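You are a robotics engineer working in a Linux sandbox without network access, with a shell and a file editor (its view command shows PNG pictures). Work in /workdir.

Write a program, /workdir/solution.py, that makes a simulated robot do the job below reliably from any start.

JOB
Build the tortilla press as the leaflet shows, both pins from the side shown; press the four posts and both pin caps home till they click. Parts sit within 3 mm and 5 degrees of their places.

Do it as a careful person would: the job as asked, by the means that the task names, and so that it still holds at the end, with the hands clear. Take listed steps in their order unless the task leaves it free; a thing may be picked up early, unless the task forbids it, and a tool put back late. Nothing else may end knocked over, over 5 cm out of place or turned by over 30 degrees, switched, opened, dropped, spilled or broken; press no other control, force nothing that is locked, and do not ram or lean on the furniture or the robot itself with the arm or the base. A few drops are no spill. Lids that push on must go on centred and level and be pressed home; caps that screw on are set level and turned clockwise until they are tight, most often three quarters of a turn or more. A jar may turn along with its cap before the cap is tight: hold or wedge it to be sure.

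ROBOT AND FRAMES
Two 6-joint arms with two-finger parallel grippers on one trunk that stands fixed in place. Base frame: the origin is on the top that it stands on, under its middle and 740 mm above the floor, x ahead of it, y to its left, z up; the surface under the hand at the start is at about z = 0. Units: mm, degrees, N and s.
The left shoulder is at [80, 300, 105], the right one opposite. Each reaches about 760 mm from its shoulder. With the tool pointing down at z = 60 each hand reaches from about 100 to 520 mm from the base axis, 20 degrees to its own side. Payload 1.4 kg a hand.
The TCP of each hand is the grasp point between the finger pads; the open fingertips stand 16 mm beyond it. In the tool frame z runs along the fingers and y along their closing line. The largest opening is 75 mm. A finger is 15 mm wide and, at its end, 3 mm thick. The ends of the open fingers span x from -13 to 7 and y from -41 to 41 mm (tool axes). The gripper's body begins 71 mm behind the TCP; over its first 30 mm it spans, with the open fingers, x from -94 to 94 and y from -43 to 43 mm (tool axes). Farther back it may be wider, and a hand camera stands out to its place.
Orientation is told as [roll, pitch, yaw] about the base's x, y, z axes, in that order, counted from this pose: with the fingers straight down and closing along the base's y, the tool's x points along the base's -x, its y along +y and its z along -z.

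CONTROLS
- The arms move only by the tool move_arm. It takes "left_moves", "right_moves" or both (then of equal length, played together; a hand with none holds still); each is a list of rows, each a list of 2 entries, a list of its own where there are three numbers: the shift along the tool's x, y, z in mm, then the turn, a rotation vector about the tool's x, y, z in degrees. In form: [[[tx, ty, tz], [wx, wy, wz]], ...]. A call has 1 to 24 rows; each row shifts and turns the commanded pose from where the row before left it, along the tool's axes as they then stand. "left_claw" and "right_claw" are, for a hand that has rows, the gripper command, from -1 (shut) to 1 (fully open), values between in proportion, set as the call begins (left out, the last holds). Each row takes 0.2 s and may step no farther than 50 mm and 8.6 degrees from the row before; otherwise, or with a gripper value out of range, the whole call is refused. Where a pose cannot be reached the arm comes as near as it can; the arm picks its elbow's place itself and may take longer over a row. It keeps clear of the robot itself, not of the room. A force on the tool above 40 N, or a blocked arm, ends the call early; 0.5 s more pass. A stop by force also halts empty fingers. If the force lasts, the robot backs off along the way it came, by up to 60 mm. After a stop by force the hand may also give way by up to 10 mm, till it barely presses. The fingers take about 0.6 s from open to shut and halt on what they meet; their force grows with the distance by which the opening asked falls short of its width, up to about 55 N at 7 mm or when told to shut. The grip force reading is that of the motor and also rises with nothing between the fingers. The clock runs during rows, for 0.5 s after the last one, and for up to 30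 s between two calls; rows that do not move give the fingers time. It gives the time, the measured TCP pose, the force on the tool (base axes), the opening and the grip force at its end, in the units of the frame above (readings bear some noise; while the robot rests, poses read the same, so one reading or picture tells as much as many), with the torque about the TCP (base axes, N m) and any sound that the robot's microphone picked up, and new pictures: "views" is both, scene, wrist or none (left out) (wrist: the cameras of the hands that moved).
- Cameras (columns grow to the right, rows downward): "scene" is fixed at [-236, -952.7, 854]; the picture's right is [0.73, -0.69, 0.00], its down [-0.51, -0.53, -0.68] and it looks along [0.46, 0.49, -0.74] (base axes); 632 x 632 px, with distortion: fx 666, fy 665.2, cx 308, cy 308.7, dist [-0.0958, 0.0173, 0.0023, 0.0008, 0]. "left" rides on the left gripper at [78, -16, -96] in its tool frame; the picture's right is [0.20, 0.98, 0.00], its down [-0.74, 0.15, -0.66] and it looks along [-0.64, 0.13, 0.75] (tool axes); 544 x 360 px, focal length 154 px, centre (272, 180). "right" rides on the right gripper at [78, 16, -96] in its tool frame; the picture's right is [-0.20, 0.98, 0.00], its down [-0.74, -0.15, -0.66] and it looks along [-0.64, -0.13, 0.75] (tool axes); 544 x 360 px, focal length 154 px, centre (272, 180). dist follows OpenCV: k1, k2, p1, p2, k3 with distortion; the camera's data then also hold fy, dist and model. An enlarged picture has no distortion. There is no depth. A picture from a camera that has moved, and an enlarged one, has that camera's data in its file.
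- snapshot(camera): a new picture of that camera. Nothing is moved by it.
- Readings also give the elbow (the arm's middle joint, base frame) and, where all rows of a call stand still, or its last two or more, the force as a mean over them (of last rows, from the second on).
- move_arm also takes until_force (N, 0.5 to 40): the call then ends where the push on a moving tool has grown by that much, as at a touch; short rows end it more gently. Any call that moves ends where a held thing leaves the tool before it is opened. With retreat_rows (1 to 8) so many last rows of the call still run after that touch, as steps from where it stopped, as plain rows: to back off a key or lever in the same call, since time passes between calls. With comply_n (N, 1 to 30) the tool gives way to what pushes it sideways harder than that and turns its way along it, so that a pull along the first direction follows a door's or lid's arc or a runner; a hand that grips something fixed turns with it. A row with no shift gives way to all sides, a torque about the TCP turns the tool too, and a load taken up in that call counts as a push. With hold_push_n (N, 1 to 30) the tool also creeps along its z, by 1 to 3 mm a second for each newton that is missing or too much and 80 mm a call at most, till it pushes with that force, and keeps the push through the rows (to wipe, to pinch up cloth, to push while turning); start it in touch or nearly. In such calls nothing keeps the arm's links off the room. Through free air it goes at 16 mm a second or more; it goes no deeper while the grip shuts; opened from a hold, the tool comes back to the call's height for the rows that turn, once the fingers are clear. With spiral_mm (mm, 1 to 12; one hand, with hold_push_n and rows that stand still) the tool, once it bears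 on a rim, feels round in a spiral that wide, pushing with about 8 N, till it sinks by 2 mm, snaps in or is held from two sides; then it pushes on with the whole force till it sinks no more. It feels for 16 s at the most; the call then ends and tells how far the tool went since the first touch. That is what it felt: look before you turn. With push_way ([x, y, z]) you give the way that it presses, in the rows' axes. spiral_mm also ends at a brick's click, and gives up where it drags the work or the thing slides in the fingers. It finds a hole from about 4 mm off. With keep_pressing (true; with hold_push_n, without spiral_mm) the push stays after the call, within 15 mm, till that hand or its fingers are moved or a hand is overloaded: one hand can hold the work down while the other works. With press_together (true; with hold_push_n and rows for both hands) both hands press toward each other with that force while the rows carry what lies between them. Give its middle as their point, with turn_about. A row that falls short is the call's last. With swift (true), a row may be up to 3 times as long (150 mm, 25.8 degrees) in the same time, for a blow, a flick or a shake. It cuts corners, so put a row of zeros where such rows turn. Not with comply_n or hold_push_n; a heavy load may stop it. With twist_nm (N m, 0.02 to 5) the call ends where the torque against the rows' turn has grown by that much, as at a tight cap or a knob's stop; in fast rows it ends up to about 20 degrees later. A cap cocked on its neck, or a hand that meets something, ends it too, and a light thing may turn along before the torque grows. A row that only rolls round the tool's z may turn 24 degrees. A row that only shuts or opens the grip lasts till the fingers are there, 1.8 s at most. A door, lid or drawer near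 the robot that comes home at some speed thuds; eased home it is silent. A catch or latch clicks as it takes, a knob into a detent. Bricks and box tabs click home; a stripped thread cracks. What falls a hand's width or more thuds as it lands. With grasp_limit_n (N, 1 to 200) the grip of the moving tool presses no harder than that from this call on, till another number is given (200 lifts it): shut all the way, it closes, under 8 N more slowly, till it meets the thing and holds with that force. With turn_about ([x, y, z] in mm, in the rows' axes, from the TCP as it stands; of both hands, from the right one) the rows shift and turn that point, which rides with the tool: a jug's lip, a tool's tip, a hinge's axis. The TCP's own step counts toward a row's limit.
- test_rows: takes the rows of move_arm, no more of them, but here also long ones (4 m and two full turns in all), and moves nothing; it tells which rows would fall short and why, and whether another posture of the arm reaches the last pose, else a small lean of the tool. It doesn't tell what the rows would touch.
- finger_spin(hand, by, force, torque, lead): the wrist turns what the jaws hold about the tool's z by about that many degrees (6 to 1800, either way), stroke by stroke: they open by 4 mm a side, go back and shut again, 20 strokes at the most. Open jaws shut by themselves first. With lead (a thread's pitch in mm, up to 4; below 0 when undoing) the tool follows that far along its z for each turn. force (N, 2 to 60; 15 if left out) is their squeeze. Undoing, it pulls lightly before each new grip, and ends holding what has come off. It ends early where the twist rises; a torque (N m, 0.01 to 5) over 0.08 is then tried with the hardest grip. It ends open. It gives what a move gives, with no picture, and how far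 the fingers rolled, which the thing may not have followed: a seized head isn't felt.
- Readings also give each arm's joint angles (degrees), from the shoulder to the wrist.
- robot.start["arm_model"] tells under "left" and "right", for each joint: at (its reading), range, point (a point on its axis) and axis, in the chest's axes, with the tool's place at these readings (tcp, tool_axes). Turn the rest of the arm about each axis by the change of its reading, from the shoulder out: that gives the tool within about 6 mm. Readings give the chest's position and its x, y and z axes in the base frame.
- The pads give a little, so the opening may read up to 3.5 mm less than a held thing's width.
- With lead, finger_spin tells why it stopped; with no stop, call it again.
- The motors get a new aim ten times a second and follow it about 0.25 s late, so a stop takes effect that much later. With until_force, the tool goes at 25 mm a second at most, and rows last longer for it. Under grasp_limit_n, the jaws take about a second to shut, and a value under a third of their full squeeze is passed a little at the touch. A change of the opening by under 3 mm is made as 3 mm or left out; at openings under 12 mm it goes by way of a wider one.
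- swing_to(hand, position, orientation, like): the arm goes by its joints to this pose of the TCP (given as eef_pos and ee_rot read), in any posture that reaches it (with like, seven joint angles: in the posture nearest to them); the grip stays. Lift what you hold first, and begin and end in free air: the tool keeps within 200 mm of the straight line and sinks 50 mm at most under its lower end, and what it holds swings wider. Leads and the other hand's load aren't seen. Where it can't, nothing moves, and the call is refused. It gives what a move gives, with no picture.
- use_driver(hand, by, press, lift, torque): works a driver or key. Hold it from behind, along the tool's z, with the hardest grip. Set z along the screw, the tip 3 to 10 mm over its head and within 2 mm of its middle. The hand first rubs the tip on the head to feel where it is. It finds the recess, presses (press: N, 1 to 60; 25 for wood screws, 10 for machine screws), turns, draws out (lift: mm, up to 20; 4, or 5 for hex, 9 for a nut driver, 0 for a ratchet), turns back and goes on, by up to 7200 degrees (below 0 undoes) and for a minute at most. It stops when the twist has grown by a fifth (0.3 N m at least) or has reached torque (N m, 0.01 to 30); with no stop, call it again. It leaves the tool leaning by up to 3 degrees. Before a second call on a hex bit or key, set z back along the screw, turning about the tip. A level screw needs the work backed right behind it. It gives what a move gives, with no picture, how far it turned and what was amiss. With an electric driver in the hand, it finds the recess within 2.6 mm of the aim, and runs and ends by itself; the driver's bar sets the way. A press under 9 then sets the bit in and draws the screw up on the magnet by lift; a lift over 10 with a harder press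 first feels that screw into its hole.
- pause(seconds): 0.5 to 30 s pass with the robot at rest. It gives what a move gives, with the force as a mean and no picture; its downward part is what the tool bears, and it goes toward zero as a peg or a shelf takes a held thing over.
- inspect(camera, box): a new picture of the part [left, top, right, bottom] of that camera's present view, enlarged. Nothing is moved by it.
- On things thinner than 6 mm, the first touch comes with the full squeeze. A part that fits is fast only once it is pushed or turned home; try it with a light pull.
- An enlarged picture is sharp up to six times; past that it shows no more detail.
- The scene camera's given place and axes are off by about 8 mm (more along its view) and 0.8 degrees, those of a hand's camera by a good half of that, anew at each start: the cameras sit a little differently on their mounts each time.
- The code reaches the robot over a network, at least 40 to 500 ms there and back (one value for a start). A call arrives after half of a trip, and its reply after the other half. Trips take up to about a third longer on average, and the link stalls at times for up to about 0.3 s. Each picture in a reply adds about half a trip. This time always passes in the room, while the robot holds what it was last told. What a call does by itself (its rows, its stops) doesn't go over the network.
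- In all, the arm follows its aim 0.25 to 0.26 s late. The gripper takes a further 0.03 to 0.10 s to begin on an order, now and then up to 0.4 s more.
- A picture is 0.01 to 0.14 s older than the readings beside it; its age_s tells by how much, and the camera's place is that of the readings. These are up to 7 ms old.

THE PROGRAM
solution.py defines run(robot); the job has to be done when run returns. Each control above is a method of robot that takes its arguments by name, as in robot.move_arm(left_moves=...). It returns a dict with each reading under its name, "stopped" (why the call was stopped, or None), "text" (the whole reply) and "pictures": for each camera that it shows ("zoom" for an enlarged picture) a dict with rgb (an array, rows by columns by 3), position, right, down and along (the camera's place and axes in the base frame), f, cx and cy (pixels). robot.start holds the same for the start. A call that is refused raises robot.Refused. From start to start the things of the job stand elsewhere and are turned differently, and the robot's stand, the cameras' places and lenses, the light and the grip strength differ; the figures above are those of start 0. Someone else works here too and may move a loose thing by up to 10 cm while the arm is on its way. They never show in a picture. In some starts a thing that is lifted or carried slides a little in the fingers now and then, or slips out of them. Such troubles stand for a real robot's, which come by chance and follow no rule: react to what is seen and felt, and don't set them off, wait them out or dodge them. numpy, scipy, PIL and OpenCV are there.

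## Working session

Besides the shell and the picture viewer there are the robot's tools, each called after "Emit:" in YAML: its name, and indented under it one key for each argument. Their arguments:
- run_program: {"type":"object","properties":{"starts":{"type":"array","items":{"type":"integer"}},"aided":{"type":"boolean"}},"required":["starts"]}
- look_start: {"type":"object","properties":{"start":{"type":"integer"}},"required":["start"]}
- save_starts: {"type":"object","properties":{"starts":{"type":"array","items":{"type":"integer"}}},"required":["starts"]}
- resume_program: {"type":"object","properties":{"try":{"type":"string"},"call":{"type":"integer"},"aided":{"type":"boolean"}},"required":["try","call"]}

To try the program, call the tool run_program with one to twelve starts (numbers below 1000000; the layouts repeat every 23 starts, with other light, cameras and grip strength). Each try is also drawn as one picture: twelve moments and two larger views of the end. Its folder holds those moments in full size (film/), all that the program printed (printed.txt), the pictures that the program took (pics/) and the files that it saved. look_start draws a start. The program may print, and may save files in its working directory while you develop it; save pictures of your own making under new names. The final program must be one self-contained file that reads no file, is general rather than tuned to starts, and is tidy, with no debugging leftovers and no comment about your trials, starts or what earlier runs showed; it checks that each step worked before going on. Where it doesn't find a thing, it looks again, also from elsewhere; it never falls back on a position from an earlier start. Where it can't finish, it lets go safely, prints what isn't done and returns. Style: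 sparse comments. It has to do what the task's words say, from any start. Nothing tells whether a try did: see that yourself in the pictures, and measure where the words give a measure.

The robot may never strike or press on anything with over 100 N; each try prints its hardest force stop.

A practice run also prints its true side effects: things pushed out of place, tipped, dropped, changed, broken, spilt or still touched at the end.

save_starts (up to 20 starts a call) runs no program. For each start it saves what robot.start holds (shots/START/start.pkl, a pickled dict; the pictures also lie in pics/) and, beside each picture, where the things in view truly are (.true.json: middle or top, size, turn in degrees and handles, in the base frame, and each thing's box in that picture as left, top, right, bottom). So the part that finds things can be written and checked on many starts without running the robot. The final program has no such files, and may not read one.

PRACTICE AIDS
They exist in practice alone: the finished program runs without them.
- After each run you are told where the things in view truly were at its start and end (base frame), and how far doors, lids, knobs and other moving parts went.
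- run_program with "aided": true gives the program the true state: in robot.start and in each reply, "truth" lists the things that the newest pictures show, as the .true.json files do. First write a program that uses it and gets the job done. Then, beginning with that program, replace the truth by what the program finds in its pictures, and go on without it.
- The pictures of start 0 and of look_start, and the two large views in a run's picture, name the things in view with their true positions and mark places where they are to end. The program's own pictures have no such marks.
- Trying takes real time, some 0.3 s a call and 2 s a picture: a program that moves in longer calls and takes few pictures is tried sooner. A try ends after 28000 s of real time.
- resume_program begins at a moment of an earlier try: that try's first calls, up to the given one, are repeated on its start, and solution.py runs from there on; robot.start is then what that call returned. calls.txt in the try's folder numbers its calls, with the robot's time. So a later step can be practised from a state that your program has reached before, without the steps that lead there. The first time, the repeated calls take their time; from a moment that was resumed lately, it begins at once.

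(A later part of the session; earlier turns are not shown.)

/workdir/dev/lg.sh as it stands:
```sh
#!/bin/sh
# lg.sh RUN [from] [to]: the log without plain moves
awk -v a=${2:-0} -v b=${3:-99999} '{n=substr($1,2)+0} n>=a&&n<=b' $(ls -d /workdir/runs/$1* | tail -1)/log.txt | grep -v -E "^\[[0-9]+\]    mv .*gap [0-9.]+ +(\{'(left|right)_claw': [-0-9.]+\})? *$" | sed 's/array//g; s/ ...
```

```bash
cd /workdir; sed -n 1,250p src/i_job.py
```

```text
ROUND, SPINS = ("pin", "cap"), range(-45, 46, 15)


class Missing(Trouble):
    """A part was not found in a whole search."""


class Builder:
    def __init__(self, cell):
        self.cell, self.survey = cell, Survey(cell)
        self.base = next(t for t in self.survey.missing if t.name == "base")
        self.failed, self.aimed, self.taken, self.pins = [], None, None, {}

    def find(self, name):
        """The nearest loose part of that name; it is looked for if none is known."""
        for again in (True, False):
            parts = [t for t in self.cell.named(name) if not t.built]
            if parts and self.base in self.cell.things:
                return min(parts, key=lambda t: np.linalg.norm(t.middle() - self.base.middle()))
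            if again:
                self.survey.run(("base", name))
        raise Missing(f"the {'base' if parts else name} cannot be found")

    @staticmethod
    def holds(arm):
        return arm.width - 5 < arm.gap < arm.width + 3

    def check_grip(self, arm):
        if not self.holds(arm):
            raise Lost(arm.held)

    def recover(self, trouble):
        """Empties the hands, takes them out of the way, and gives up what is no longer certain."""
        cell = self.cell
        self.failed += [self.aimed] * bool(self.aimed)
        self.aimed = None
        for arm in cell.arms:
            arm.aim, part = arm.read, arm.held
            if part and part.built:
                self.let_go(arm, self.taken[1], self.base, None)
            elif part:
                if arm.gap > 5:
                    self.put_back(arm)
                arm.held = None
                self.survey.forget(part)
            if arm.hand.T[2, 3] < 150:
                arm.lift(45)
        for arm in cell.arms:
            cell.park(arm)
        if isinstance(trouble, Lost):
            self.survey.forget(self.base if trouble.thing.built else trouble.thing)

    def put_back(self, arm):
        tool, opening = self.taken
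        arm.lift(55)
        self.cell.park(self.cell.other(arm))
        self.cell.travel(arm, shift(0, 0, 40) @ tool)
        arm.glide(shift(0, 0, 10) @ tool)
        arm.glide(tool, 4, touching=True)
        self.let_go(arm, opening, None, None)

    def pick(self, part, step, lift):
        cell, arm, g = self.cell, step.arm, step.grasp
        part.T = planned = step.source[1]
        on_part = g.T
        resting = [part.parent, part] if part.parent else [part]
        self.aimed = arm, part.T @ on_part
        cell.park(cell.other(arm))
        cell.travel(arm, shift(0, 0, 40) @ part.T @ on_part, g.opening)
        for height in (22, 22, None):
            aimed = inv(arm.hand.T) @ part.T
            cell.observe(arm, resting, part.corners(), 45 if part.parent else 14)
            distance, angle = apart(planned @ on_part, part.T @ on_part)
            if distance > 12 or angle > 12:
                raise Trouble(f"the {part.name} has moved")
            distance, angle = apart(aimed @ on_part, inv(arm.hand.T) @ part.T @ on_part)
            if distance < 4 and angle < 3 or height is None:
                break
            arm.settle(shift(0, 0, height) @ part.T @ on_part)
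        arm.settle(shift(0, 0, 18) @ part.T @ on_part)
        arm.settle(part.T @ on_part, 8, 2)
        arm.set_gap(0)
        self.taken = arm.hand.T, g.opening
        arm.held, arm.grip, arm.width = part, inv(on_part), g.width
        slip = (inv(arm.hand.T) @ part.T @ on_part)[:3, 3]
        arm.grip = arm.first_grip = shift(slip[0], 0, slip[2]) @ arm.grip
        part.parent = part.floor = None
        self.check_grip(arm)
        if lift:
            arm.lift(lift)
            arm.loosen(2 * (part.name in BARS))
            self.check_grip(arm)

    def steer(self, arm, T, pace=12, within=2.5):
        arm.settle(T @ inv(arm.grip), pace, within)
        self.check_grip(arm)

    def let_go(self, arm, opening, parent, floor):
        part, arm.held = arm.held, None
        part.parent, part.floor, part.doubt = parent, floor, Part.PUT
        arm.set_gap(opening)
        arm.lift(40)
        part.level()

    def put_down(self, part, step):
        cell, arm, (station, target) = self.cell, step.arm, step.target
        parent = station.on or min((t for t in cell.things if t is not part), key=lambda t: np.linalg.norm(t.middle() - target[:3, 3]))
        spot = inv(parent.T) @ target
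        floor = apply(target, part.shape.corners())[:, 2].min()
        cell.travel(arm, shift(0, 0, 40) @ target @ inv(arm.grip))
        self.check_grip(arm)
        for height in (8, None):
            focus = np.vstack([part.corners(), apply(parent.T @ spot, part.shape.corners())] + [parent.corners()] * (not station.on))
            cell.observe(arm, [parent], focus, 45)
            if height:
                self.steer(arm, shift(0, 0, height) @ parent.T @ spot)
        arm.glide(shift(0, 0, -0.8) @ parent.T @ spot @ inv(arm.grip), 3, touching=True)
        self.let_go(arm, step.grasp.opening, station.on, floor)

    def post_stations(self, post):
        height, out = POSTS[post.name][1], []
        for x, y in ((-25, -55), (-25, 0), (-25, 55), (25, -55), (25, 55)):
            for yaw in range(0, 360, 20):
                T = self.base.T @ flat(x, y, yaw, DECK)
                if yaw < 180:
                    out.append(Station([T, T @ HALF_TURN], on=self.base))
                if x < 0:
                    T = self.base.T @ flat(0, 0.9 * y, yaw, DECK + 8) @ pose(rot(X * 90)) @ shift(0, 0, -height / 2)
                    out.append(Station([T, T @ HALF_TURN], on=self.base))
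        return out

    def table_stations(self, part):
        """Free places near a large part where it can be laid down, turned."""
        cell, out = self.cell, []
        outline = part.shape.edges[::12, :3]
        known = ConvexHull(np.vstack([t.corners()[:, :2] for t in cell.things])).equations
        for dx in (-70, 0, 70):
            for dy in (-70, 0, 70):
                for yaw in range(0, 360, 30):
                    T = flat(part.T[0, 3] + dx, part.T[1, 3] + dy, yaw)
                    P = apply(T, outline) * (1, 1, 0) + 18 * Z
                    if (known[:, :2] @ T[:2, 3] + known[:, 2]).max() < -40 and cell.gaps(P, np.zeros(len(P)), [part]).min() > 15:
                        out.append(Station([T], cost=np.hypot(dx, dy) / 100))
        return out

    def fetch(self, part, grasps, stations, goal, lift=38):
        """Takes up a part, if need be by way of other places, till a hand holds it as its goal needs."""
        for _ in range(6):
            source = Station(spun(part.T, SPINS) if part.name in ROUND else [part.T])
            steps = Planner(self.cell, part, grasps, [source, *(stations(part) if lift else []), goal], self.failed).solve()
            self.pick(part, steps[0], lift)
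            self.aimed = steps[0].arm, steps[0].target[1] @ steps[0].grasp.T
            if len(steps) == 1:
                return steps[0]
            self.put_down(part, steps[0])
        raise Trouble(f"the {part.name} cannot be taken in the right way")

    def miss(self, part, seat, point=(0, 0, 0)):
        """How far a point of the part is from where it is in the seat, in the axes of the base."""
        return apply(inv(self.base.T) @ part.T, point) - apply(seat, point)

    def fit_post(self, name, side):
        cell, base, (width, height, x) = self.cell, self.base, POSTS[name]
        post = self.find(name)
        seat = shift(x, side * POST_Y, DECK - SOCKET_DEPTH)
        step = self.fetch(post, post_grasps(width, height), self.post_stations, Station(
            [base.T @ seat, base.T @ seat @ HALF_TURN], [(0, 0, 45)], price=lambda arm, tools: (tilt_of(tools) / 9) ** 2))
        arm = step.arm
        if step.target[1][:3, 0] @ base.T[:3, 0] < 0:
            seat = seat @ HALF_TURN

        def above(z):
            return base.T @ shift(0, 0, z) @ seat @ inv(arm.grip)

        def off_centre():
            return np.abs(self.miss(post, seat)[:2]).max()

        def look():
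            cell.observe(arm, [base], apply(base.T @ seat, [(0, 0, 15), (0, 0, 60)]), 70)

        cell.travel(arm, above(45))
        self.check_grip(arm)
        look()
        for _ in range(14):
            for _ in range(3):
                arm.arrive(above(SOCKET_DEPTH + 4), 12 * Z)
                if off_centre() < 1.2:
                    break
            self.check_grip(arm)
            look()
            if off_centre() < 1.3:
                arm.glide(above(6), 4, touching=True)
                if self.miss(post, seat)[2] < SOCKET_DEPTH - 4.5:
                    break
                look()
        else:
            raise Trouble(f"the {name} does not find its socket")
        if not cell.press({arm: (above(0), apply(base.T @ seat, 0 * Z), -Z)}):
            raise Trouble(f"the {name} does not click")
        self.let_go(arm, step.grasp.opening, base, None)
        cell.things.remove(post)
        base.shape = base.shape.joined(post.shape, seat)

    def look_at_press(self, arm, *parts):
        cell, base = self.cell, self.base
        focus = np.vstack([t.corners() for t in (base, *parts, arm.held) if t])
        cell.observe(arm, [base, *parts], base.corners(), 10, cell.witness(None, base, focus, 10))

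    def crookedness(self, part):
        """How far the hole of the lid or lever is off along the press, and its free end across."""
        bar = BARS[part.name]
        return np.array([self.miss(part, bar.seat, bar.x * X)[0], self.miss(part, bar.seat, -bar.x * X)[1]])

    def roll_in(self, arm, part):
        """Brings a bar between its posts, rolled, so that one lower edge goes in first and guides the other."""
        base, bar = self.base, BARS[part.name]

        def edge(side):
            return np.array([88 * np.sign(bar.x), -15 * side, bar.z - 12 - bar.seat[2, 3]])

        def poised(aside, height, roll=12):
            return shift(0, aside * side, 27 + height) @ bar.seat @ about(edge(side), bar.pitch * Y) @ about(edge(side), roll * side * X)

        def tool(T):
            return base.T @ T @ inv(arm.grip)

        def look(T):
            self.check_grip(arm)
            self.look_at_press(arm)
            log('  roll', part.name, side, self.miss(part, T, edge(side)).round(1), self.miss(part, T, -edge(side)).round(1), arm.force)
            return self.miss(part, T, edge(side))

        slacks = {}
        for side in (-1, 1):
            slacks[side] = arm.chain.slack(arm.joints_for(tool(poised(0, 0))))
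        side = max(slacks, key=slacks.get)
        self.cell.travel(arm, tool(shift(*bar.hover) @ bar.seat))
        look(shift(*bar.hover) @ bar.seat)
        ready, dipped = poised(4.5, bar.clear), poised(4.5, -4.5)
        for _ in range(4):
            for _ in range(6):
                for _ in range(3):
                    arm.arrive(tool(ready), base.T[:3, :3] @ (0.4 * bar.hover[0], 0, 10))
                    if (np.abs(self.miss(part, ready, edge(side))) < (1, 1.6, 3)).all():
                        break
                if (np.abs(look(ready)) < (1.3, 2, 3)).all():
                    break
            arm.glide(tool(dipped), 6, touching=True)
```

```bash
cd /workdir; sed -n 251,460p src/i_job.py
```

```text
            off = look(dipped)
            if off[2] < 5:
                extra = shift(0, -off[1], -max(off[2], 0))
                arm.trace([tool(extra @ T) for T in (dipped, poised(-4, -4.5), poised(-3.5, -5.5, 0), poised(-1, -14, 0))], 4)
                if look(poised(0, -14, 0))[2] < 7:
                    return
            arm.glide(tool(ready), 6, touching=True)
        raise Trouble(f"the {part.name} does not go between its posts")

    def set_down(self, arm, part, opening):
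        base, bar, fix = self.base, BARS[part.name], np.zeros(2)
        scale = (0.3 if bar.x in self.pins else 1, 0.65)
        for _ in range(4):
            for _ in range(4):
                turn = about(bar.x * X, -np.degrees(fix[1] / bar.x / 2) * Z)
                arm.glide(base.T @ shift(fix[0], 0, 0.3) @ bar.seat @ turn @ inv(arm.grip), 3, touching=True)
                if np.abs(self.crookedness(part) * scale).max() < 0.7:
                    break
                fix = np.clip(fix - self.crookedness(part) * 0.8, -5, 5)
            self.check_grip(arm)
            self.look_at_press(arm)
            log('  set', part.name, fix.round(1), self.crookedness(part).round(1), self.miss(part, bar.seat).round(1), arm.force)
            if np.abs(self.crookedness(part) * scale).max() < 1.1:
                break
        self.let_go(arm, opening, base, None)
        part.doubt = np.array([2, 2, 2, 1, 1, 1.0])
        self.look_at_press(arm, part)

    def lay(self, name):
        """Lays the lid or the lever between its posts, or puts it straight if it lies there already."""
        base, bar = self.base, BARS[name]
        part = next((t for t in self.cell.named(name) if t.built), None) or self.find(name)
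        for tries in range(4):
            off = np.abs(self.miss(part, bar.seat, bar.x * X))
            inside = (off < (9, 3, 5)).all() and apart(part.T, base.T @ bar.seat)[1] < 8
            log('  lay', name, off.round(1), self.crookedness(part).round(1))
            if inside and (np.abs(self.crookedness(part)) < np.add((1.6 + (bar.x in self.pins), 2.6), 0.4 * tries)).all():
                part.built = True
                return
            goal = Station([base.T @ bar.seat], [(0, 0, 40), base.T[:3, :3] @ bar.hover], price=lambda arm, tools: (tilt_of(tools) / 30) ** 2)
            step = self.fetch(part, fitting(part.shape, bar_grasps(*bar.hold)), self.table_stations, goal, 0 if inside else 38)
            if not inside:
                self.roll_in(step.arm, part)
            self.set_down(step.arm, part, step.grasp.opening)
        raise Trouble(f"the {name} does not lie straight")

    def review(self, name):
        """Takes a new look at the lid or the lever, and puts it straight if need be."""
        cell, part = self.cell, self.cell.named(name)[0]
        for arm in cell.arms:
            cell.park(arm)
        arm = cell.overlook(self.base.middle(), 290)
        if arm:
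            part.doubt = np.array([1.5, 2.5, 0.5, 0.3, 0.3, 1.2])
            self.look_at_press(arm, part)
        self.lay(name)

    def round_stations(self, part):
        cell, out = self.cell, []
        spots = [(x, y, 0) for x in (-80, 0, 80) for y in (-140, 140)]
        if part.name == "cap":
            spots += [(x, y, DECK + PLATE) for x in (-35, 35) for y in (-50, 50)]
        for x, y, z in spots:
            for yaw in range(0, 360, 30):
                T = self.base.T @ flat(x, y, yaw, z + 8.9)
                if part.name == "pin":
                    T = T @ shift(0, -30) @ about((0, 7.6, -8.9), -4 * X)
                P = apply(T, part.shape.corners()) * (1, 1, 0) + (z + 18) * Z
                if cell.gaps(P, np.zeros(len(P)), [part]).min() > 14:
                    out.append(Station(spun(T, SPINS), cost=1.0 * (z > 0), on=self.base))
        return out

    def axle_station(self, seat, side, way, sight=1.0, alone=False):
        """A pin or cap at its seat, coming from one side; the hand's camera should look along it."""
        T, out = self.base.T @ seat, side * self.base.T[:3, 1]

        def price(arm, tools):
            ray = tools[..., :3, :] @ arm.mount[:, 3] - (T[:3, 3] - 40 * out)
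            askew = np.degrees(np.arccos(ray @ out / np.linalg.norm(ray, axis=-1)))
            corners = tools[..., None, :3, :] @ np.column_stack([Planner.EXTREMES[:, :3], np.ones(4)])[:, :, None]
            beyond = (Planner.EXTREMES[:, 3] - (corners[..., 0] - self.base.T[:3, 3]) @ out).max(-1)
            fits = (arm.sign * out[1] > 0) & ((sight == 0) | (np.abs(tools[..., :3, 1] @ out) < 0.5)) & (alone | (beyond < -2))
            return np.where(fits, sight * (askew / 45) ** 2, np.inf)

        return Station(spun(T, range(-40, 41, 10)), [way * out, way * out + 35 * Z], -20 * out * (not alone), price=price)

    def spin_of(self, step, seat):
        return seat @ pose(rot(Y * rotvec((self.base.T @ seat)[:3, :3].T @ step.target[1][:3, :3])[1]))

    def fit_pin(self, name):
        if self.failed:
            self.review(name)
        cell, base, pin, x, z = self.cell, self.base, self.find("pin"), BARS[name].x, BARS[name].z
        seat, tip = shift(x, -POST_Y - 15.6, z), 84 * Y
        step = self.fetch(pin, round_grasps(-2.5, False), self.round_stations, self.axle_station(shift(0, -16) @ seat, -1, 70, alone=True))
        arm, seat = step.arm, self.spin_of(step, seat)

        def at(out, up=0):
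            return base.T @ shift(0, -out, up) @ seat @ inv(arm.grip)

        def look():
            self.check_grip(arm)
            focus = np.vstack([pin.corners(), apply(base.T @ seat, (0, 8, 0))])
            cell.observe(arm, [base], focus, 60, cell.witness(None, base, focus, 80))
            log('  pin', self.miss(pin, seat).round(1), self.miss(pin, seat, tip).round(1), arm.force, base.T[:2, 3])

        cell.travel(arm, at(92, 35))
        look()
        arm.glide(at(92))
        for _ in range(10):
            arm.arrive(at(81), -12 * base.T[:3, 1])
            look()
            if np.hypot(*self.miss(pin, seat, tip)[::2]) < 1.6:
                break
        try:
            for out in (68, 51, 37, 21, 16):
                for size in (0, 1.5, 2.5, 3.5):
                    if size:
                        arm.glide(at(2 - self.miss(pin, seat)[1]), 5, touching=True)
                        arm.wiggle(arm.hand.T, (at(out) - arm.hand.T)[:3, 3], size * base.T[:3, ::2].T[:2], 18)
                    else:
                        arm.glide(at(out), 5, touching=True)
                    base.doubt = np.array([2, 4, 0.2, 0.15, 0.15, 1.5])
                    look()
                    if -self.miss(pin, seat)[1] < out + 4.5:
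                        break
                else:
                    raise Trouble("the pin does not go through")
        except Trouble:
            arm.glide(at(92), 8, touching=True)
            raise
        self.let_go(arm, step.grasp.opening, base, None)
        pin.built, self.pins[x] = True, pin

    def fit_cap(self, name):
        cell, base, cap, x, z = self.cell, self.base, self.find("cap"), BARS[name].x, BARS[name].z
        pin = self.pins[x]
        seat, home = shift(x, POST_Y + 18, z), shift(x, -POST_Y - 15.6, z)
        step = self.fetch(cap, round_grasps(3, True), self.round_stations, self.axle_station(seat, 1, 25))
        arm, seat = step.arm, self.spin_of(step, seat)

        def at(out, up=0):
            return base.T @ shift(0, out, up) @ seat @ inv(arm.grip)

        def look():
            self.check_grip(arm)
            focus = np.vstack([cap.corners(), apply(base.T @ seat, (0, -10, 0))])
            cell.observe(arm, [base], focus, 70, cell.witness(None, base, focus, 80))
            log('  cap', self.miss(cap, seat, -9 * Y).round(1), arm.force, backer.force, base.T[:2, 3])

        backing = Planner(cell, pin, head_pushes(), [self.axle_station(home, -1, 24, 0)] * 2).solve()[0]
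        backer, g, home = backing.arm, backing.grasp, self.spin_of(backing, home)

        def backing_at(out, up=0):
            return base.T @ shift(0, -out, up) @ home @ g.T

        cell.travel(arm, at(28, 35))
        look()
        arm.glide(at(28))
        cell.travel(backer, backing_at(8 - self.miss(pin, home)[1], 30), 0)
        for up in (0, None):
            cell.observe(backer, [base, pin], pin.corners(), 60)
            if up is not None:
                backer.settle(backing_at(8 - self.miss(pin, home)[1], up), 8, 2)
        backer.glide(backing_at(0), 4, touching=True)
        pin.T = base.T @ home
        try:
            for _ in range(4):
                for _ in range(10):
                    arm.arrive(at(16), 12 * base.T[:3, 1])
                    look()
                    if np.hypot(*self.miss(cap, seat, -9 * Y)[::2]) < 1.6:
                        break
                arm.glide(at(5), 3, touching=True)
                way = base.T[:3, 1]
                if cell.press({arm: (at(0), apply(base.T @ seat, 0 * Y), -way), backer: (backing_at(0), apply(base.T @ home, (0, -8, -2.5)), way)}):
                    break
                base.doubt = np.array([3, 4, 0.2, 0.15, 0.15, 1.5])
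                arm.glide(at(20), 5, touching=True)
            else:
                raise Trouble("the cap does not click")
        except Trouble:
            arm.glide(at(28), 8, touching=True)
            backer.glide(backing_at(12), 8, touching=True)
            raise
        self.let_go(arm, step.grasp.opening, base, None)
        cap.built = True
        backer.trace([backing_at(10), backing_at(14, 35)], 12)

    def steps(self):
        """The leaflet's steps in their order."""
        out = [(f"the {label} {name}", self.fit_post, (name, side)) for name in POSTS for label, side in (("left", 1), ("right", -1))]
        for name in BARS:
            out += [(f"the {name}", self.lay, (name,)), (f"the {name}'s pin", self.fit_pin, (name,)),
                    (f"the {name}'s cap", self.fit_cap, (name,)), (f"the check of the {name}", self.review, (name,))]
        return out

    def attempt(self, action, arguments):
        self.failed, patience, trouble = [], 8, None
        while patience > 0:
            try:
                if trouble:
                    self.recover(trouble)
                action(*arguments)
                self.aimed = None
                return True
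            except (Trouble, self.cell.robot.Refused) as error:
                print(f"Trouble: {error}.")
                trouble, patience = error, patience - (4 if isinstance(error, Missing) else 1)
        return False
```

```bash
cd /workdir; cat dev/hooks.py; cat dev/fake.py; cat dev/fk.sh; cat dev/off.py dev/rp.py dev/ov.py
```

```text
import pickle, time, os, traceback, sys
np.set_printoptions(precision=2, suppress=True, linewidth=200)
LOG = open('log.txt', 'w')
STATE = dict(calls=0, obs=0, t0=time.time(), pics=[])
DUMP = True
cv2.setNumThreads(1)


def log(*a):
    print(f"[{STATE['calls']}]", *a, file=LOG, flush=True)


def _draw(view, things):
    im = np.ascontiguousarray(view.rgb).copy()
    for t in things:
        s = view.samples(t, 5)
        if len(s[0]) < 1: continue
        tr = edge_rows(view, t, s, 0.8)[2]
        for u, w in zip(view.project(apply(t.T, s[0])), tr):
            cv2.circle(im, tuple(int(v) for v in u * 16), 14, (0, 255, 0) if w > .5 else (255, 0, 255), -1, cv2.LINE_AA, 4)
    return im


class Spy:
    def __init__(s, robot):
        s._r = robot; s.start = robot.start; s.Refused = robot.Refused

    def __getattr__(s, n):
        if n.startswith('_'): raise AttributeError(n)
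        f = getattr(s._r, n)

        def g(**k):
            STATE['calls'] += 1
            r = f(**k)
            if n == 'move_arm':
                extra = [l for l in r['text'].split('\n') if not l.startswith(('left_', 'right_', 'chest', 't:', 'left joints', 'right joints'))]
                for h in ('left', 'right'):
                    if h + '_moves' in k:
                        log('   mv', h[0], len(k[h + '_moves']), 't', r['t'], r[h + '_eef_pos'], 'F', r[h + '_force'], 'gap', r[h + '_finger_gap'],
                            {a: np.round(b, 2).tolist() for a, b in k.items() if 'moves' not in a} or '', r['stopped'] or '', extra or '')
            if n == 'inspect': STATE['pics'] = STATE['pics'][-3:] + [{a: b for a, b in r['pictures']['zoom'].items() if a != 'rgb'}]
            if r.get('truth'): STATE['truth'] = r['truth']
            return r
        return g

    def __getstate__(s): return {}


def _wrap():
    observe, match, zoom, solve, fingers = Cell.observe, Cell.match, Cell.zoom, Planner.solve, Cell.find_fingers
    os.makedirs('obs', exist_ok=True)
    seen = []

    def zoom2(self, *a, **k):
        v = zoom(self, *a, **k); seen.append(v); return v

    def match2(self, *a, **k):
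        r = match(self, *a, **k); STATE['m'].append(f'{r[0]:.2f} {r[1].name}'); return r

    def observe2(self, arm, resting, focus, margin=10, witness=None):
        seen.clear(); STATE['m'] = []; STATE['obs'] += 1
        things = resting + [arm.held] * bool(arm.held)
        was = [inv(arm.hand.T) @ t.T for t in things]
        if DUMP:
            with open(f"obs/{STATE['calls'] + 1:04d}.pkl", 'wb') as f: _P(f).dump((self, arm, resting, focus, margin, witness and witness.carrier))
        try:
            return observe(self, arm, resting, focus, margin, witness)
        finally:
            log('obs', arm.side[0] + 'w' * bool(witness), STATE['m'], *[f"{t.name}: {twist(inv(w) @ inv(arm.hand.T) @ t.T).round(1)}" for t, w in zip(things, was)])
            for i, v in enumerate(seen + [witness] * bool(witness)):
                cv2.imwrite(f"obs/o{STATE['calls']:04d}_{i}.jpg", _draw(v, things)[:, :, ::-1], [1, 88])
            if DUMP:
                with open(f"obs/{STATE['calls']:04d}.pics", 'wb') as f: pickle.dump(STATE['pics'][-2:], f)

    def solve2(self):
        t = time.time(); steps = solve(self)
        log('plan', self.part.name, f'{self.total:.1f} {time.time() - t:.1f}s', *[describe(s) for s in steps])
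        return steps

    def fingers2(self, arm):
        m = arm.mount; r = fingers(self, arm); log('fingers', arm.side, r, twist(inv(m) @ arm.mount)); return r

    examine, recover = Survey.examine, Builder.recover

    def examine2(self, view, *a, **k):
        t = time.time(); before = list(self.cell.things)
        with open(f"obs/v{STATE['calls']:04d}.pkl", 'wb') as f: _P(f).dump((self, view.carrier, view.mount, dict(f=view.f, cx=view.centre[0] + .5, cy=view.centre[1] + .5)))
        cv2.imwrite(f"obs/v{STATE['calls']:04d}.png", view.rgb[:, :, ::-1])
        examine(self, view, *a, **k)
        log('examined', view.rgb.shape[:2], f'{time.time() - t:.0f}s', [(t.name, *t.middle().round()[:2].astype(int).tolist()) for t in self.cell.things if t not in before])
        cv2.imwrite(f"obs/o{STATE['calls']:04d}_s.jpg", _draw(view, self.cell.things)[:, :, ::-1], [1, 88])

    def recover2(self, trouble):
        log('TROUBLE', trouble, [f'{fr.name}:{fr.lineno}' for fr in traceback.extract_tb(trouble.__traceback__)])
        recover(self, trouble)

    Survey.examine, Builder.recover = examine2, recover2
    Cell.observe, Cell.match, Cell.zoom, Planner.solve, Cell.find_fingers = observe2, match2, zoom2, solve2, fingers2


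def describe(s):
    a, b = s.source[1] @ s.grasp.T, s.target[1] @ s.grasp.T
    return f"| {s.arm.side[0]} w{s.grasp.width}/{s.grasp.opening} tilt {tilt_of(a) * np.sign(a[2, 0] + 1e-6):.0f}>{tilt_of(b) * np.sign(b[2, 0] + 1e-6):.0f} to {b[:3, 3].round()}"


NAMES = {'press base': 'base', 'press lid': 'lid', 'press lever': 'lever', 'hinge pin': 'pin', 'pin cap': 'cap', 'pin board': 'board', 'post rack': 'rack', 'gift crate': 'crate', 'cactus jelly jar': 'jar', 'tortilla press leaflet': 'leaflet'}


def true_parts(truth):
    out = []
    for t in truth:
        n, (x, y, z), yaw = NAMES.get(t['name'], t['name']), t['centre'], t['yaw']
        if n not in KINDS: continue
        if n in POSTS:
            w, h, _ = POSTS[n]
            T = flat(x, y, yaw + 270, 8) @ pose(rot(X * 90)) @ shift(0, 0, -h / 2) if t['tilt'] > 45 else flat(x, y, yaw + 90, z - h / 2)
        else:
            T = {'pin': flat(x, y, yaw, z) @ shift(0, -38), 'cap': flat(x, y, yaw + 180, z)}.get(n, flat(x, y, yaw + 90) @ shift({'lid': -13, 'lever': -10.5}.get(n, 0)))
        out.append(Part(n, KINDS[n].shape, T))
        if n not in ROUND: out[-1].floor = 0
    return out


def from_truth(cell, truth):
    cell.things += true_parts(truth)
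    if not cell.named('board'):
        p = cell.named('cap')[0]
        cell.things.append(Part('board', KINDS['board'].shape, p.T @ shift(*-np.array(CAP_PLACES[0])))); cell.things[-1].floor = 0
    for p in cell.named('pin') + cell.named('cap'): p.parent = cell.named('board')[0]




class _P(pickle.Pickler):
    def persistent_id(s, o):
        if isinstance(o, type) and globals().get(o.__name__) is o and o.__module__ == __name__: return o.__name__
        if isinstance(o, Shape) and hasattr(o, 'key'): return o.key
        if isinstance(o, Shape) and any(o is k.shape for k in KINDS.values()): return ('_kind', ([n for n, k in KINDS.items() if k.shape is o][0],))
        if isinstance(o, np.ndarray) and o.ndim == 3 and o.dtype == np.uint8: return ('_blank', o.shape)
        if isinstance(o, Spy) or isinstance(o, View) or callable(o) and getattr(o, '__name__', '') in ('<lambda>', 'price'): return 'None'


class _U(pickle.Unpickler):
    def persistent_load(s, n): return globals().get(n) if isinstance(n, str) else globals()[n[0]](*n[1])


def _kind(n): return KINDS[n].shape


def _blank(*shape): return np.zeros(shape, np.uint8)


def _keyed(n, f):
    def g(*a):
        s = f(*a); s.key = (n, a); return s
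    return g


for _n in [n for n in list(globals()) if n.endswith('_shape') and n != 'finger_shape']: globals()[_n] = _keyed(_n, globals()[_n])


def checkpoint(name, obj):
    log('checkpoint', name)
    with open(f'cp_{STATE["calls"]:04d}_{name}.pkl', 'wb') as f: _P(f).dump(obj)


def restore(robot, path):
    import glob
    path = sorted(glob.glob('/workdir/runs/' + path))[-1]
    obj = _U(open(path, 'rb')).load()
    STATE['calls'] = int(os.path.basename(path)[3:7])
    obj[0].cell.robot = Spy(robot)
    for t in obj[0].cell.things: t.name = NAMES.get(t.name, t.name)
    return obj


def _points(*names):
    def wrapped(n, f):
        def g(self, *a):
            checkpoint(n, (self, *a))
            return f(self, *a)
        return g
    for n in names: setattr(Builder, n, wrapped(n, getattr(Builder, n)))


def dev_scene(cell, base):
    v = cell.zoom(None, base.corners(), 40)
    T = search(v, base, [(shift(*base.middle()), [15, 15, 8, .6, .6, 1.])], 3000)
    cell.scene.T = base.T @ inv(T) @ cell.scene.T
    log('scene', fit([(v, base)], [cell.scene], [Tie(None, cell.scene, shift(*base.middle()), [10, 10, 10, .8, .8, .8])]))
exec(open('/workdir/dev/off.py').read())
def truth(s):
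    T=[];seen=set()
    for c in ['scene','left','right']:
        for t in json.load(open(f'/workdir/shots/{s}/pics/000_{c}.true.json'))['things']:
            k=(t['name'],tuple(t['centre']))
            if k not in seen: seen.add(k); T.append(t)
    N={t['name']:t for t in T}
    if 'tortilla press leaflet' not in N: T.append(dict(name='tortilla press leaflet',centre=[602,N['press base']['centre'][1]-30,0],yaw=-90))
    if 'pin board' not in N:
        p=max([t for t in T if t['name']=='hinge pin'],key=lambda t:t['centre'][0]); T.append(dict(name='pin board',centre=[p['centre'][0]-.5,p['centre'][1]+4,0],yaw=p['yaw']-90))
    return T
class Fake:
    Refused=Exception
    def __init__(s,n):
        s.start=pickle.load(open(f'/workdir/shots/{n}/start.pkl','rb')); s.r=dict(s.start); s.r.update(text='heard: snap',stopped=None); s.n=0
        s.T={h:pose(Rotation.from_euler('xyz',s.r[h+'_ee_rot'],degrees=True).as_matrix()@DOWN,s.r[h+'_eef_pos']) for h in ('left','right')}
    def move_arm(s,**k):
        s.n+=1
        for h in s.T:
            for t,w in k.get(h+'_moves',[]):
                assert np.linalg.norm(t)<=50 and np.linalg.norm(w)<=8.6,(t,w)
                s.T[h]=s.T[h]@pose(rot(w),t)
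            if h+'_claw' in k: s.r[h+'_finger_gap']=max(37.5*(k[h+'_claw']+1),17.5*bool(s.cell.arms[h=='right'].held or 20<s.r[h+'_finger_gap']<50))
            s.r[h+'_eef_pos']=s.T[h][:3,3].tolist(); s.r[h+'_ee_rot']=Rotation.from_matrix(s.T[h][:3,:3]@DOWN).as_euler('xyz',degrees=True).tolist()
        return dict(s.r)
def world(s):
    cell=Cell(Fake(s)); cell.robot.cell=cell; from_truth(cell,truth(s)); return cell
Cell.observe=lambda *a,**k: None
Cell.witness=lambda *a,**k: None
Builder.check_grip=lambda *a: None
solve=Planner.solve; PLANS=[]
def solve2(self):
    r=solve(self); PLANS.append((self.total,r)); return r
Planner.solve=solve2
def short(s):
    a,b=s.source[1]@s.grasp.T,s.target[1]@s.grasp.T
    return f"{s.arm.side[0]}{tilt_of(a)*np.sign(a[2,0]+1e-6):.0f}>{tilt_of(b)*np.sign(b[2,0]+1e-6):.0f}"
Builder.holds=staticmethod(lambda arm: True)
if __name__=='__main__':
  for s in map(int,sys.argv[1:]):
    cell=world(s); b=Builder(cell); b.base=cell.named('base')[0]; b.survey.run=lambda *a: None; out=[]; t0=time.time(); S={}
    cell.keep_in_sight(apply(b.base.T, [(x, y, 50) for x in range(-130, 131, 20) for y in range(-100, 101, 25)]))
    def ideal(name,seat):
        for t in cell.arms: t.held=None
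        p=b.find(name); p.T=b.base.T@seat; p.built=True; p.parent=b.base; p.floor=None
        if name=='pin': b.pins[seat[0,3]]=p
    for n,(w,h,x) in POSTS.items():
        for side,p in zip((1,-1),cell.named(n)): cell.things.remove(p); b.base.shape=b.base.shape.joined(p.shape,shift(x,side*POST_Y,12))
    for name,bar in BARS.items():
      for n,f,i in [(name,b.lay,bar.seat),('pin',b.fit_pin,shift(bar.x,-55,bar.z)),('cap',b.fit_cap,shift(bar.x,41.7,bar.z)),('rev',b.review,None)]:
        PLANS.clear(); e=''
        try: f(name)
        except Missing: e='(unseen)'; b.pins.setdefault(bar.x,Part('pin',KINDS['pin'].shape,b.base.T@shift(bar.x,-55,bar.z),b.base))
        except IndexError: e='(unseen)'
        except Trouble as x:
            e='!!'+str(x)+'@'+','.join(str(fr.name) for fr in traceback.extract_tb(x.__traceback__)[-3:])
            if i is not None: ideal(n,i)
        if n!='rev' or e: out.append(n+' '+(f'{PLANS[0][0]:.0f} '+','.join(map(short,PLANS[0][1])) if PLANS else '')+(' b'+short(PLANS[-1][1][0]).split('>')[0] if n=='cap' and not e else '')+e)
    print(s,b.base.T[:2,3].round(),[int(q[0]) for q in cell.rests.values()],f'{time.time()-t0:.0f}s',' | '.join(out),flush=True)
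#!/bin/sh
cd /workdir; (python3 dev/${F:-fake}.py 0 1 2 3 4 5 6 7 8 9 10 > /tmp/a.txt 2>&1 & python3 dev/${F:-fake}.py 11 12 13 14 15 16 17 18 19 20 21 22 > /tmp/b.txt 2>&1; wait); cat /tmp/a.txt /tmp/b.txt | sed 's/no hand can bring the [a-z ]* to its place@fetch,solve2,solve/NOPLAN/g'
import sys,glob,json,os
os.makedirs('/tmp/off',exist_ok=True); os.chdir('/tmp/off')
exec(compile(''.join(open(f).read() for f in sorted(glob.glob('/workdir/src/*.py')))+open('/workdir/dev/hooks.py').read(),'all','exec'))
class R: start={}; Refused=Exception
exec(open('/workdir/dev/off.py').read())
def replay(run,call):
    """state just before an observe, and the last two zoom pictures"""
    d=sorted(glob.glob('/workdir/runs/'+run+'*'))[-1]
    state=_U(open(f'{d}/obs/{call:04d}.pkl','rb')).load(); metas=pickle.load(open(f'{d}/obs/{call:04d}.pics','rb'))
    J=[(f,json.load(open(f))) for f in glob.glob(d+'/pics/*_zoom.json')]; out=[]
    for m in metas:
        c=[f for f,j in J if np.allclose([j['f'],j['cx'],j['cy'],*j['position'],j['age_s']],[m['f'],m['cx'],m['cy'],*m['position'],m['age_s']],atol=1e-3)]
        out.append(dict(m,rgb=cv2.imread(c[0][:-4]+'png')[:,:,::-1].copy()))
    return state,out
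def sheet(ims,cols=3,W=544):
    H=max(int(i.shape[0]*W/i.shape[1]) for i in ims); o=np.zeros((H*-(-len(ims)//cols),W*min(cols,len(ims)),3),np.uint8)
    for k,im in enumerate(ims):
        im=cv2.resize(im,(W,int(im.shape[0]*W/im.shape[1])),interpolation=cv2.INTER_AREA); o[k//cols*H:k//cols*H+im.shape[0],k%cols*W:k%cols*W+W]=im
    cv2.imwrite('/workdir/dev/o.jpg',o[:,:,::-1],[1,90])
import sys,glob,cv2,numpy as np
d=sorted(glob.glob('/workdir/runs/'+sys.argv[1]+'*'))[-1]
lo,hi=(int(sys.argv[2]),int(sys.argv[3])) if len(sys.argv)>3 else (0,9999)
cols=int(sys.argv[4]) if len(sys.argv)>4 else 3
F=[f for f in sorted(glob.glob(d+'/obs/o[0-9]*.jpg')) if lo<=int(f[-10:-6])<=hi]
W=min(544,1632//cols); H=W*360//544
o=np.zeros((H*-(-len(F)//cols),W*min(cols,len(F)),3),np.uint8)
for k,f in enumerate(F):
    im=cv2.imread(f); s=min(W/im.shape[1],H/im.shape[0]); im=cv2.resize(im,None,fx=s,fy=s,interpolation=cv2.INTER_AREA)[:H,:W]
    cv2.putText(im,f[-10:-4],(3,14),0,.5,(0,255,255),1)
    o[k//cols*H:k//cols*H+im.shape[0],k%cols*W:k%cols*W+im.shape[1]]=im
cv2.imwrite('/workdir/dev/o.jpg',o,[1,90]); print(d,len(F))
```

```bash
cd /workdir; sh dev/lg.sh 025_start48 150 211 200; cat runs/025_start48/printed.txt | head -30
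```

```text
[152] obs r ['0.91 tall post'] base: [-0.4 0.5 0.1 -0. -0. 0.1] tall post: [-1.8 -3.2 -0.2 -2.1 1.2 -1.1]
[155] obs r ['0.92 tall post'] base: [ 0.7 -0.3 0.6 0. -0.1 0. ] tall post: [ 0.2 0.1 0.1 -0.1 -0.1 0.3]
[157] press 2 (([-1.2, 0.2, -0.1, -0.2, -0.2, -0.5]), ([ 2. , -0.3, 1.6]))
[158] press 6 (([-1.3, 0.8, 1.2, -0.3, -0.3, -0.4]), ([1. , 0.2, 0.5]))
[159] press 10 (([-2.2, 1. , 1.9, -0.4, -0.5, -0.2]), ([1.8, 2.6, 6.1]))
[160] press 14 (([-2.2, 1. , 2.2, -0.5, -0.5, -0.3]), ([-0.5, -0.8, 7.8]))
[161] press 18 (([-2.1, 1.2, 2.4, -0.4, -0.6, -0.3]), ([ 0.8, 0.4, 11.4]))
[162] mv r 2 t 273.4 [244.3, -183.7, 96.6] F [0.6, -0.1, 10.8] gap 31.3 ['heard: snap']
[162] press 22 (([-3. , 1.3, 3.3, -0.4, -0.7, -0.5]), ([ 0.6, -0.1, 10.8]))
[165] checkpoint fit_post
[165] plan tall post 24.1 0.5s | r w32/45 tilt -7>-8 to [ 354. -158. 47.] | r w32/45 tilt 30>-60 to [ 324. -272. 104.] | r w32/45 tilt 0>-0 to [ 249. -230. 94.]
[167] obs r ['0.92 tall post'] tall post: [ 1.3 -0.5 2.2 -0.2 1.4 -0.9]
[174] obs r ['0.89 base'] base: [-1.1 1.4 -0.5 0.2 0.2 0.3] tall post: [ 0.1 -0.5 0.1 0.1 -0.3 -0.2]
[176] obs r ['0.89 tall post'] base: [-0.8 0.9 0.3 0.1 0. -0. ] tall post: [ 0. 0.1 -0.1 0. 0. 0.1]
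[179] plan tall post 17.0 0.1s | r w32/45 tilt 30>-60 to [ 323. -271. 104.] | r w32/45 tilt -0>-0 to [ 249. -230. 94.]
[181] obs r ['0.94 base'] base: [-0.6 -0. 0.6 -0.1 0. 0.2] tall post: [0.7 0.7 0.3 0.1 0.1 0.1]
[188] obs r ['0.85 tall post'] base: [-0.1 0.8 -0.5 0.2 0.2 0.4] tall post: [-0.4 0.7 -1.1 0.6 0.3 -0.9]
[190] obs r ['0.85 tall post'] base: [-0.4 -1.6 0. 0.1 0. -0.2] tall post: [-0. 0.1 -0. 0.1 -0. -0. ]
[193] plan tall post 7.8 0.0s | r w32/45 tilt 0>-0 to [ 249. -230. 94.]
[195] obs r ['0.89 tall post'] base: [ 0.5 1.6 1.2 0.1 -0. 0.1] tall post: [-0.3 -1.4 1. -0.2 0.1 0.1]
[200] mv r 5 t 335.8 [323.6, -268.8, 147.8] F [-1.0, 1.1, -2.3] gap 0.0 stopped in row 5 (right hand): the held thing left the tool; the commanded pose is now the measured one ['stopped in row 5 (righ
[200] TROUBLE the tall post is not seen where it was expected ['attempt:2126', 'g:2330', 'fit_post:1840', 'fetch:1825', 'pick:1766', 'check_grip:1704']
[201] mv r 5 t 337.4 [323.8, -268.5, 189.2] F [-3.4, -0.8, -2.6] gap 0.0 ['right hand out of reach, approached as far as the arm can: row 5 (row 5: joint 4 at its end (1 is at the shoulder); short by 
[202] checkpoint fit_post
[211] sight tall post 0.98 1.00 1 [ 279. -238. 44.]
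[211] examined (1824, 1813) 3s [('tall post', 279, -238)]
[211] TROUBLE no hand can bring the tall post to its place ['attempt:2126', 'g:2330', 'fit_post:1840', 'fetch:1824', 'solve2:2225', 'solve:1669']
[211] checkpoint fit_post
[211] TROUBLE no hand can bring the tall post to its place ['attempt:2126', 'g:2330', 'fit_post:1840', 'fetch:1824', 'solve2:2225', 'solve:1669']
[211] checkpoint fit_post
[211] TROUBLE no hand can bring the tall post to its place ['attempt:2126', 'g:2330', 'fit_post:1840', 'fetch:1824', 'solve2:2225', 'solve:1669']
[211] checkpoint fit_post
[211] TROUBLE no hand can bring the tall post to its place ['attempt:2126', 'g:2330', 'fit_post:1840', 'fetch:1824', 'solve2:2225', 'solve:1669']
[211] checkpoint fit_post
[211] TROUBLE no hand can bring the tall post to its place ['attempt:2126', 'g:2330', 'fit_post:1840', 'fetch:1824', 'solve2:2225', 'solve:1669']
[211] checkpoint fit_post
[211] TROUBLE no hand can bring the tall post to its place ['attempt:2126', 'g:2330', 'fit_post:1840', 'fetch:1824', 'solve2:2225', 'solve:1669']
[211] checkpoint fit_post
[211] END 853s cpu 60s MB 548
Trouble: the tall post is not seen where it was expected.
Trouble: no hand can bring the tall post to its place.
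Trouble: no hand can bring the tall post to its place.
Trouble: no hand can bring the tall post to its place.
Trouble: no hand can bring the tall post to its place.
Trouble: no hand can bring the tall post to its place.
Trouble: no hand can bring the tall post to its place.
Trouble: no hand can bring the tall post to its place.
Not fitted: the right tall post, the lid, the lid's pin, the lid's cap, the check of the lid, the lever, the lever's pin, the lever's cap, the check of the lever.
```

```bash
cd /workdir; ls runs/025_start48; python3 - <<'E'
import cv2,glob
im=cv2.imread(sorted(glob.glob('/workdir/runs/025_start48/obs/o0211_s.jpg'))[-1]); print(im.shape)
cv2.imwrite('/workdir/dev/o.jpg',cv2.resize(im,None,fx=.6,fy=.6,interpolation=cv2.INTER_AREA))
E
```

```text
calls.txt
cp_0027_fit_post.pkl
cp_0067_fit_post.pkl
cp_0109_fit_post.pkl
cp_0165_fit_post.pkl
cp_0202_fit_post.pkl
cp_0211_fit_post.pkl
film
film.png
log.txt
obs
pics
printed.txt
solution.py
(1824, 1813, 3)
```

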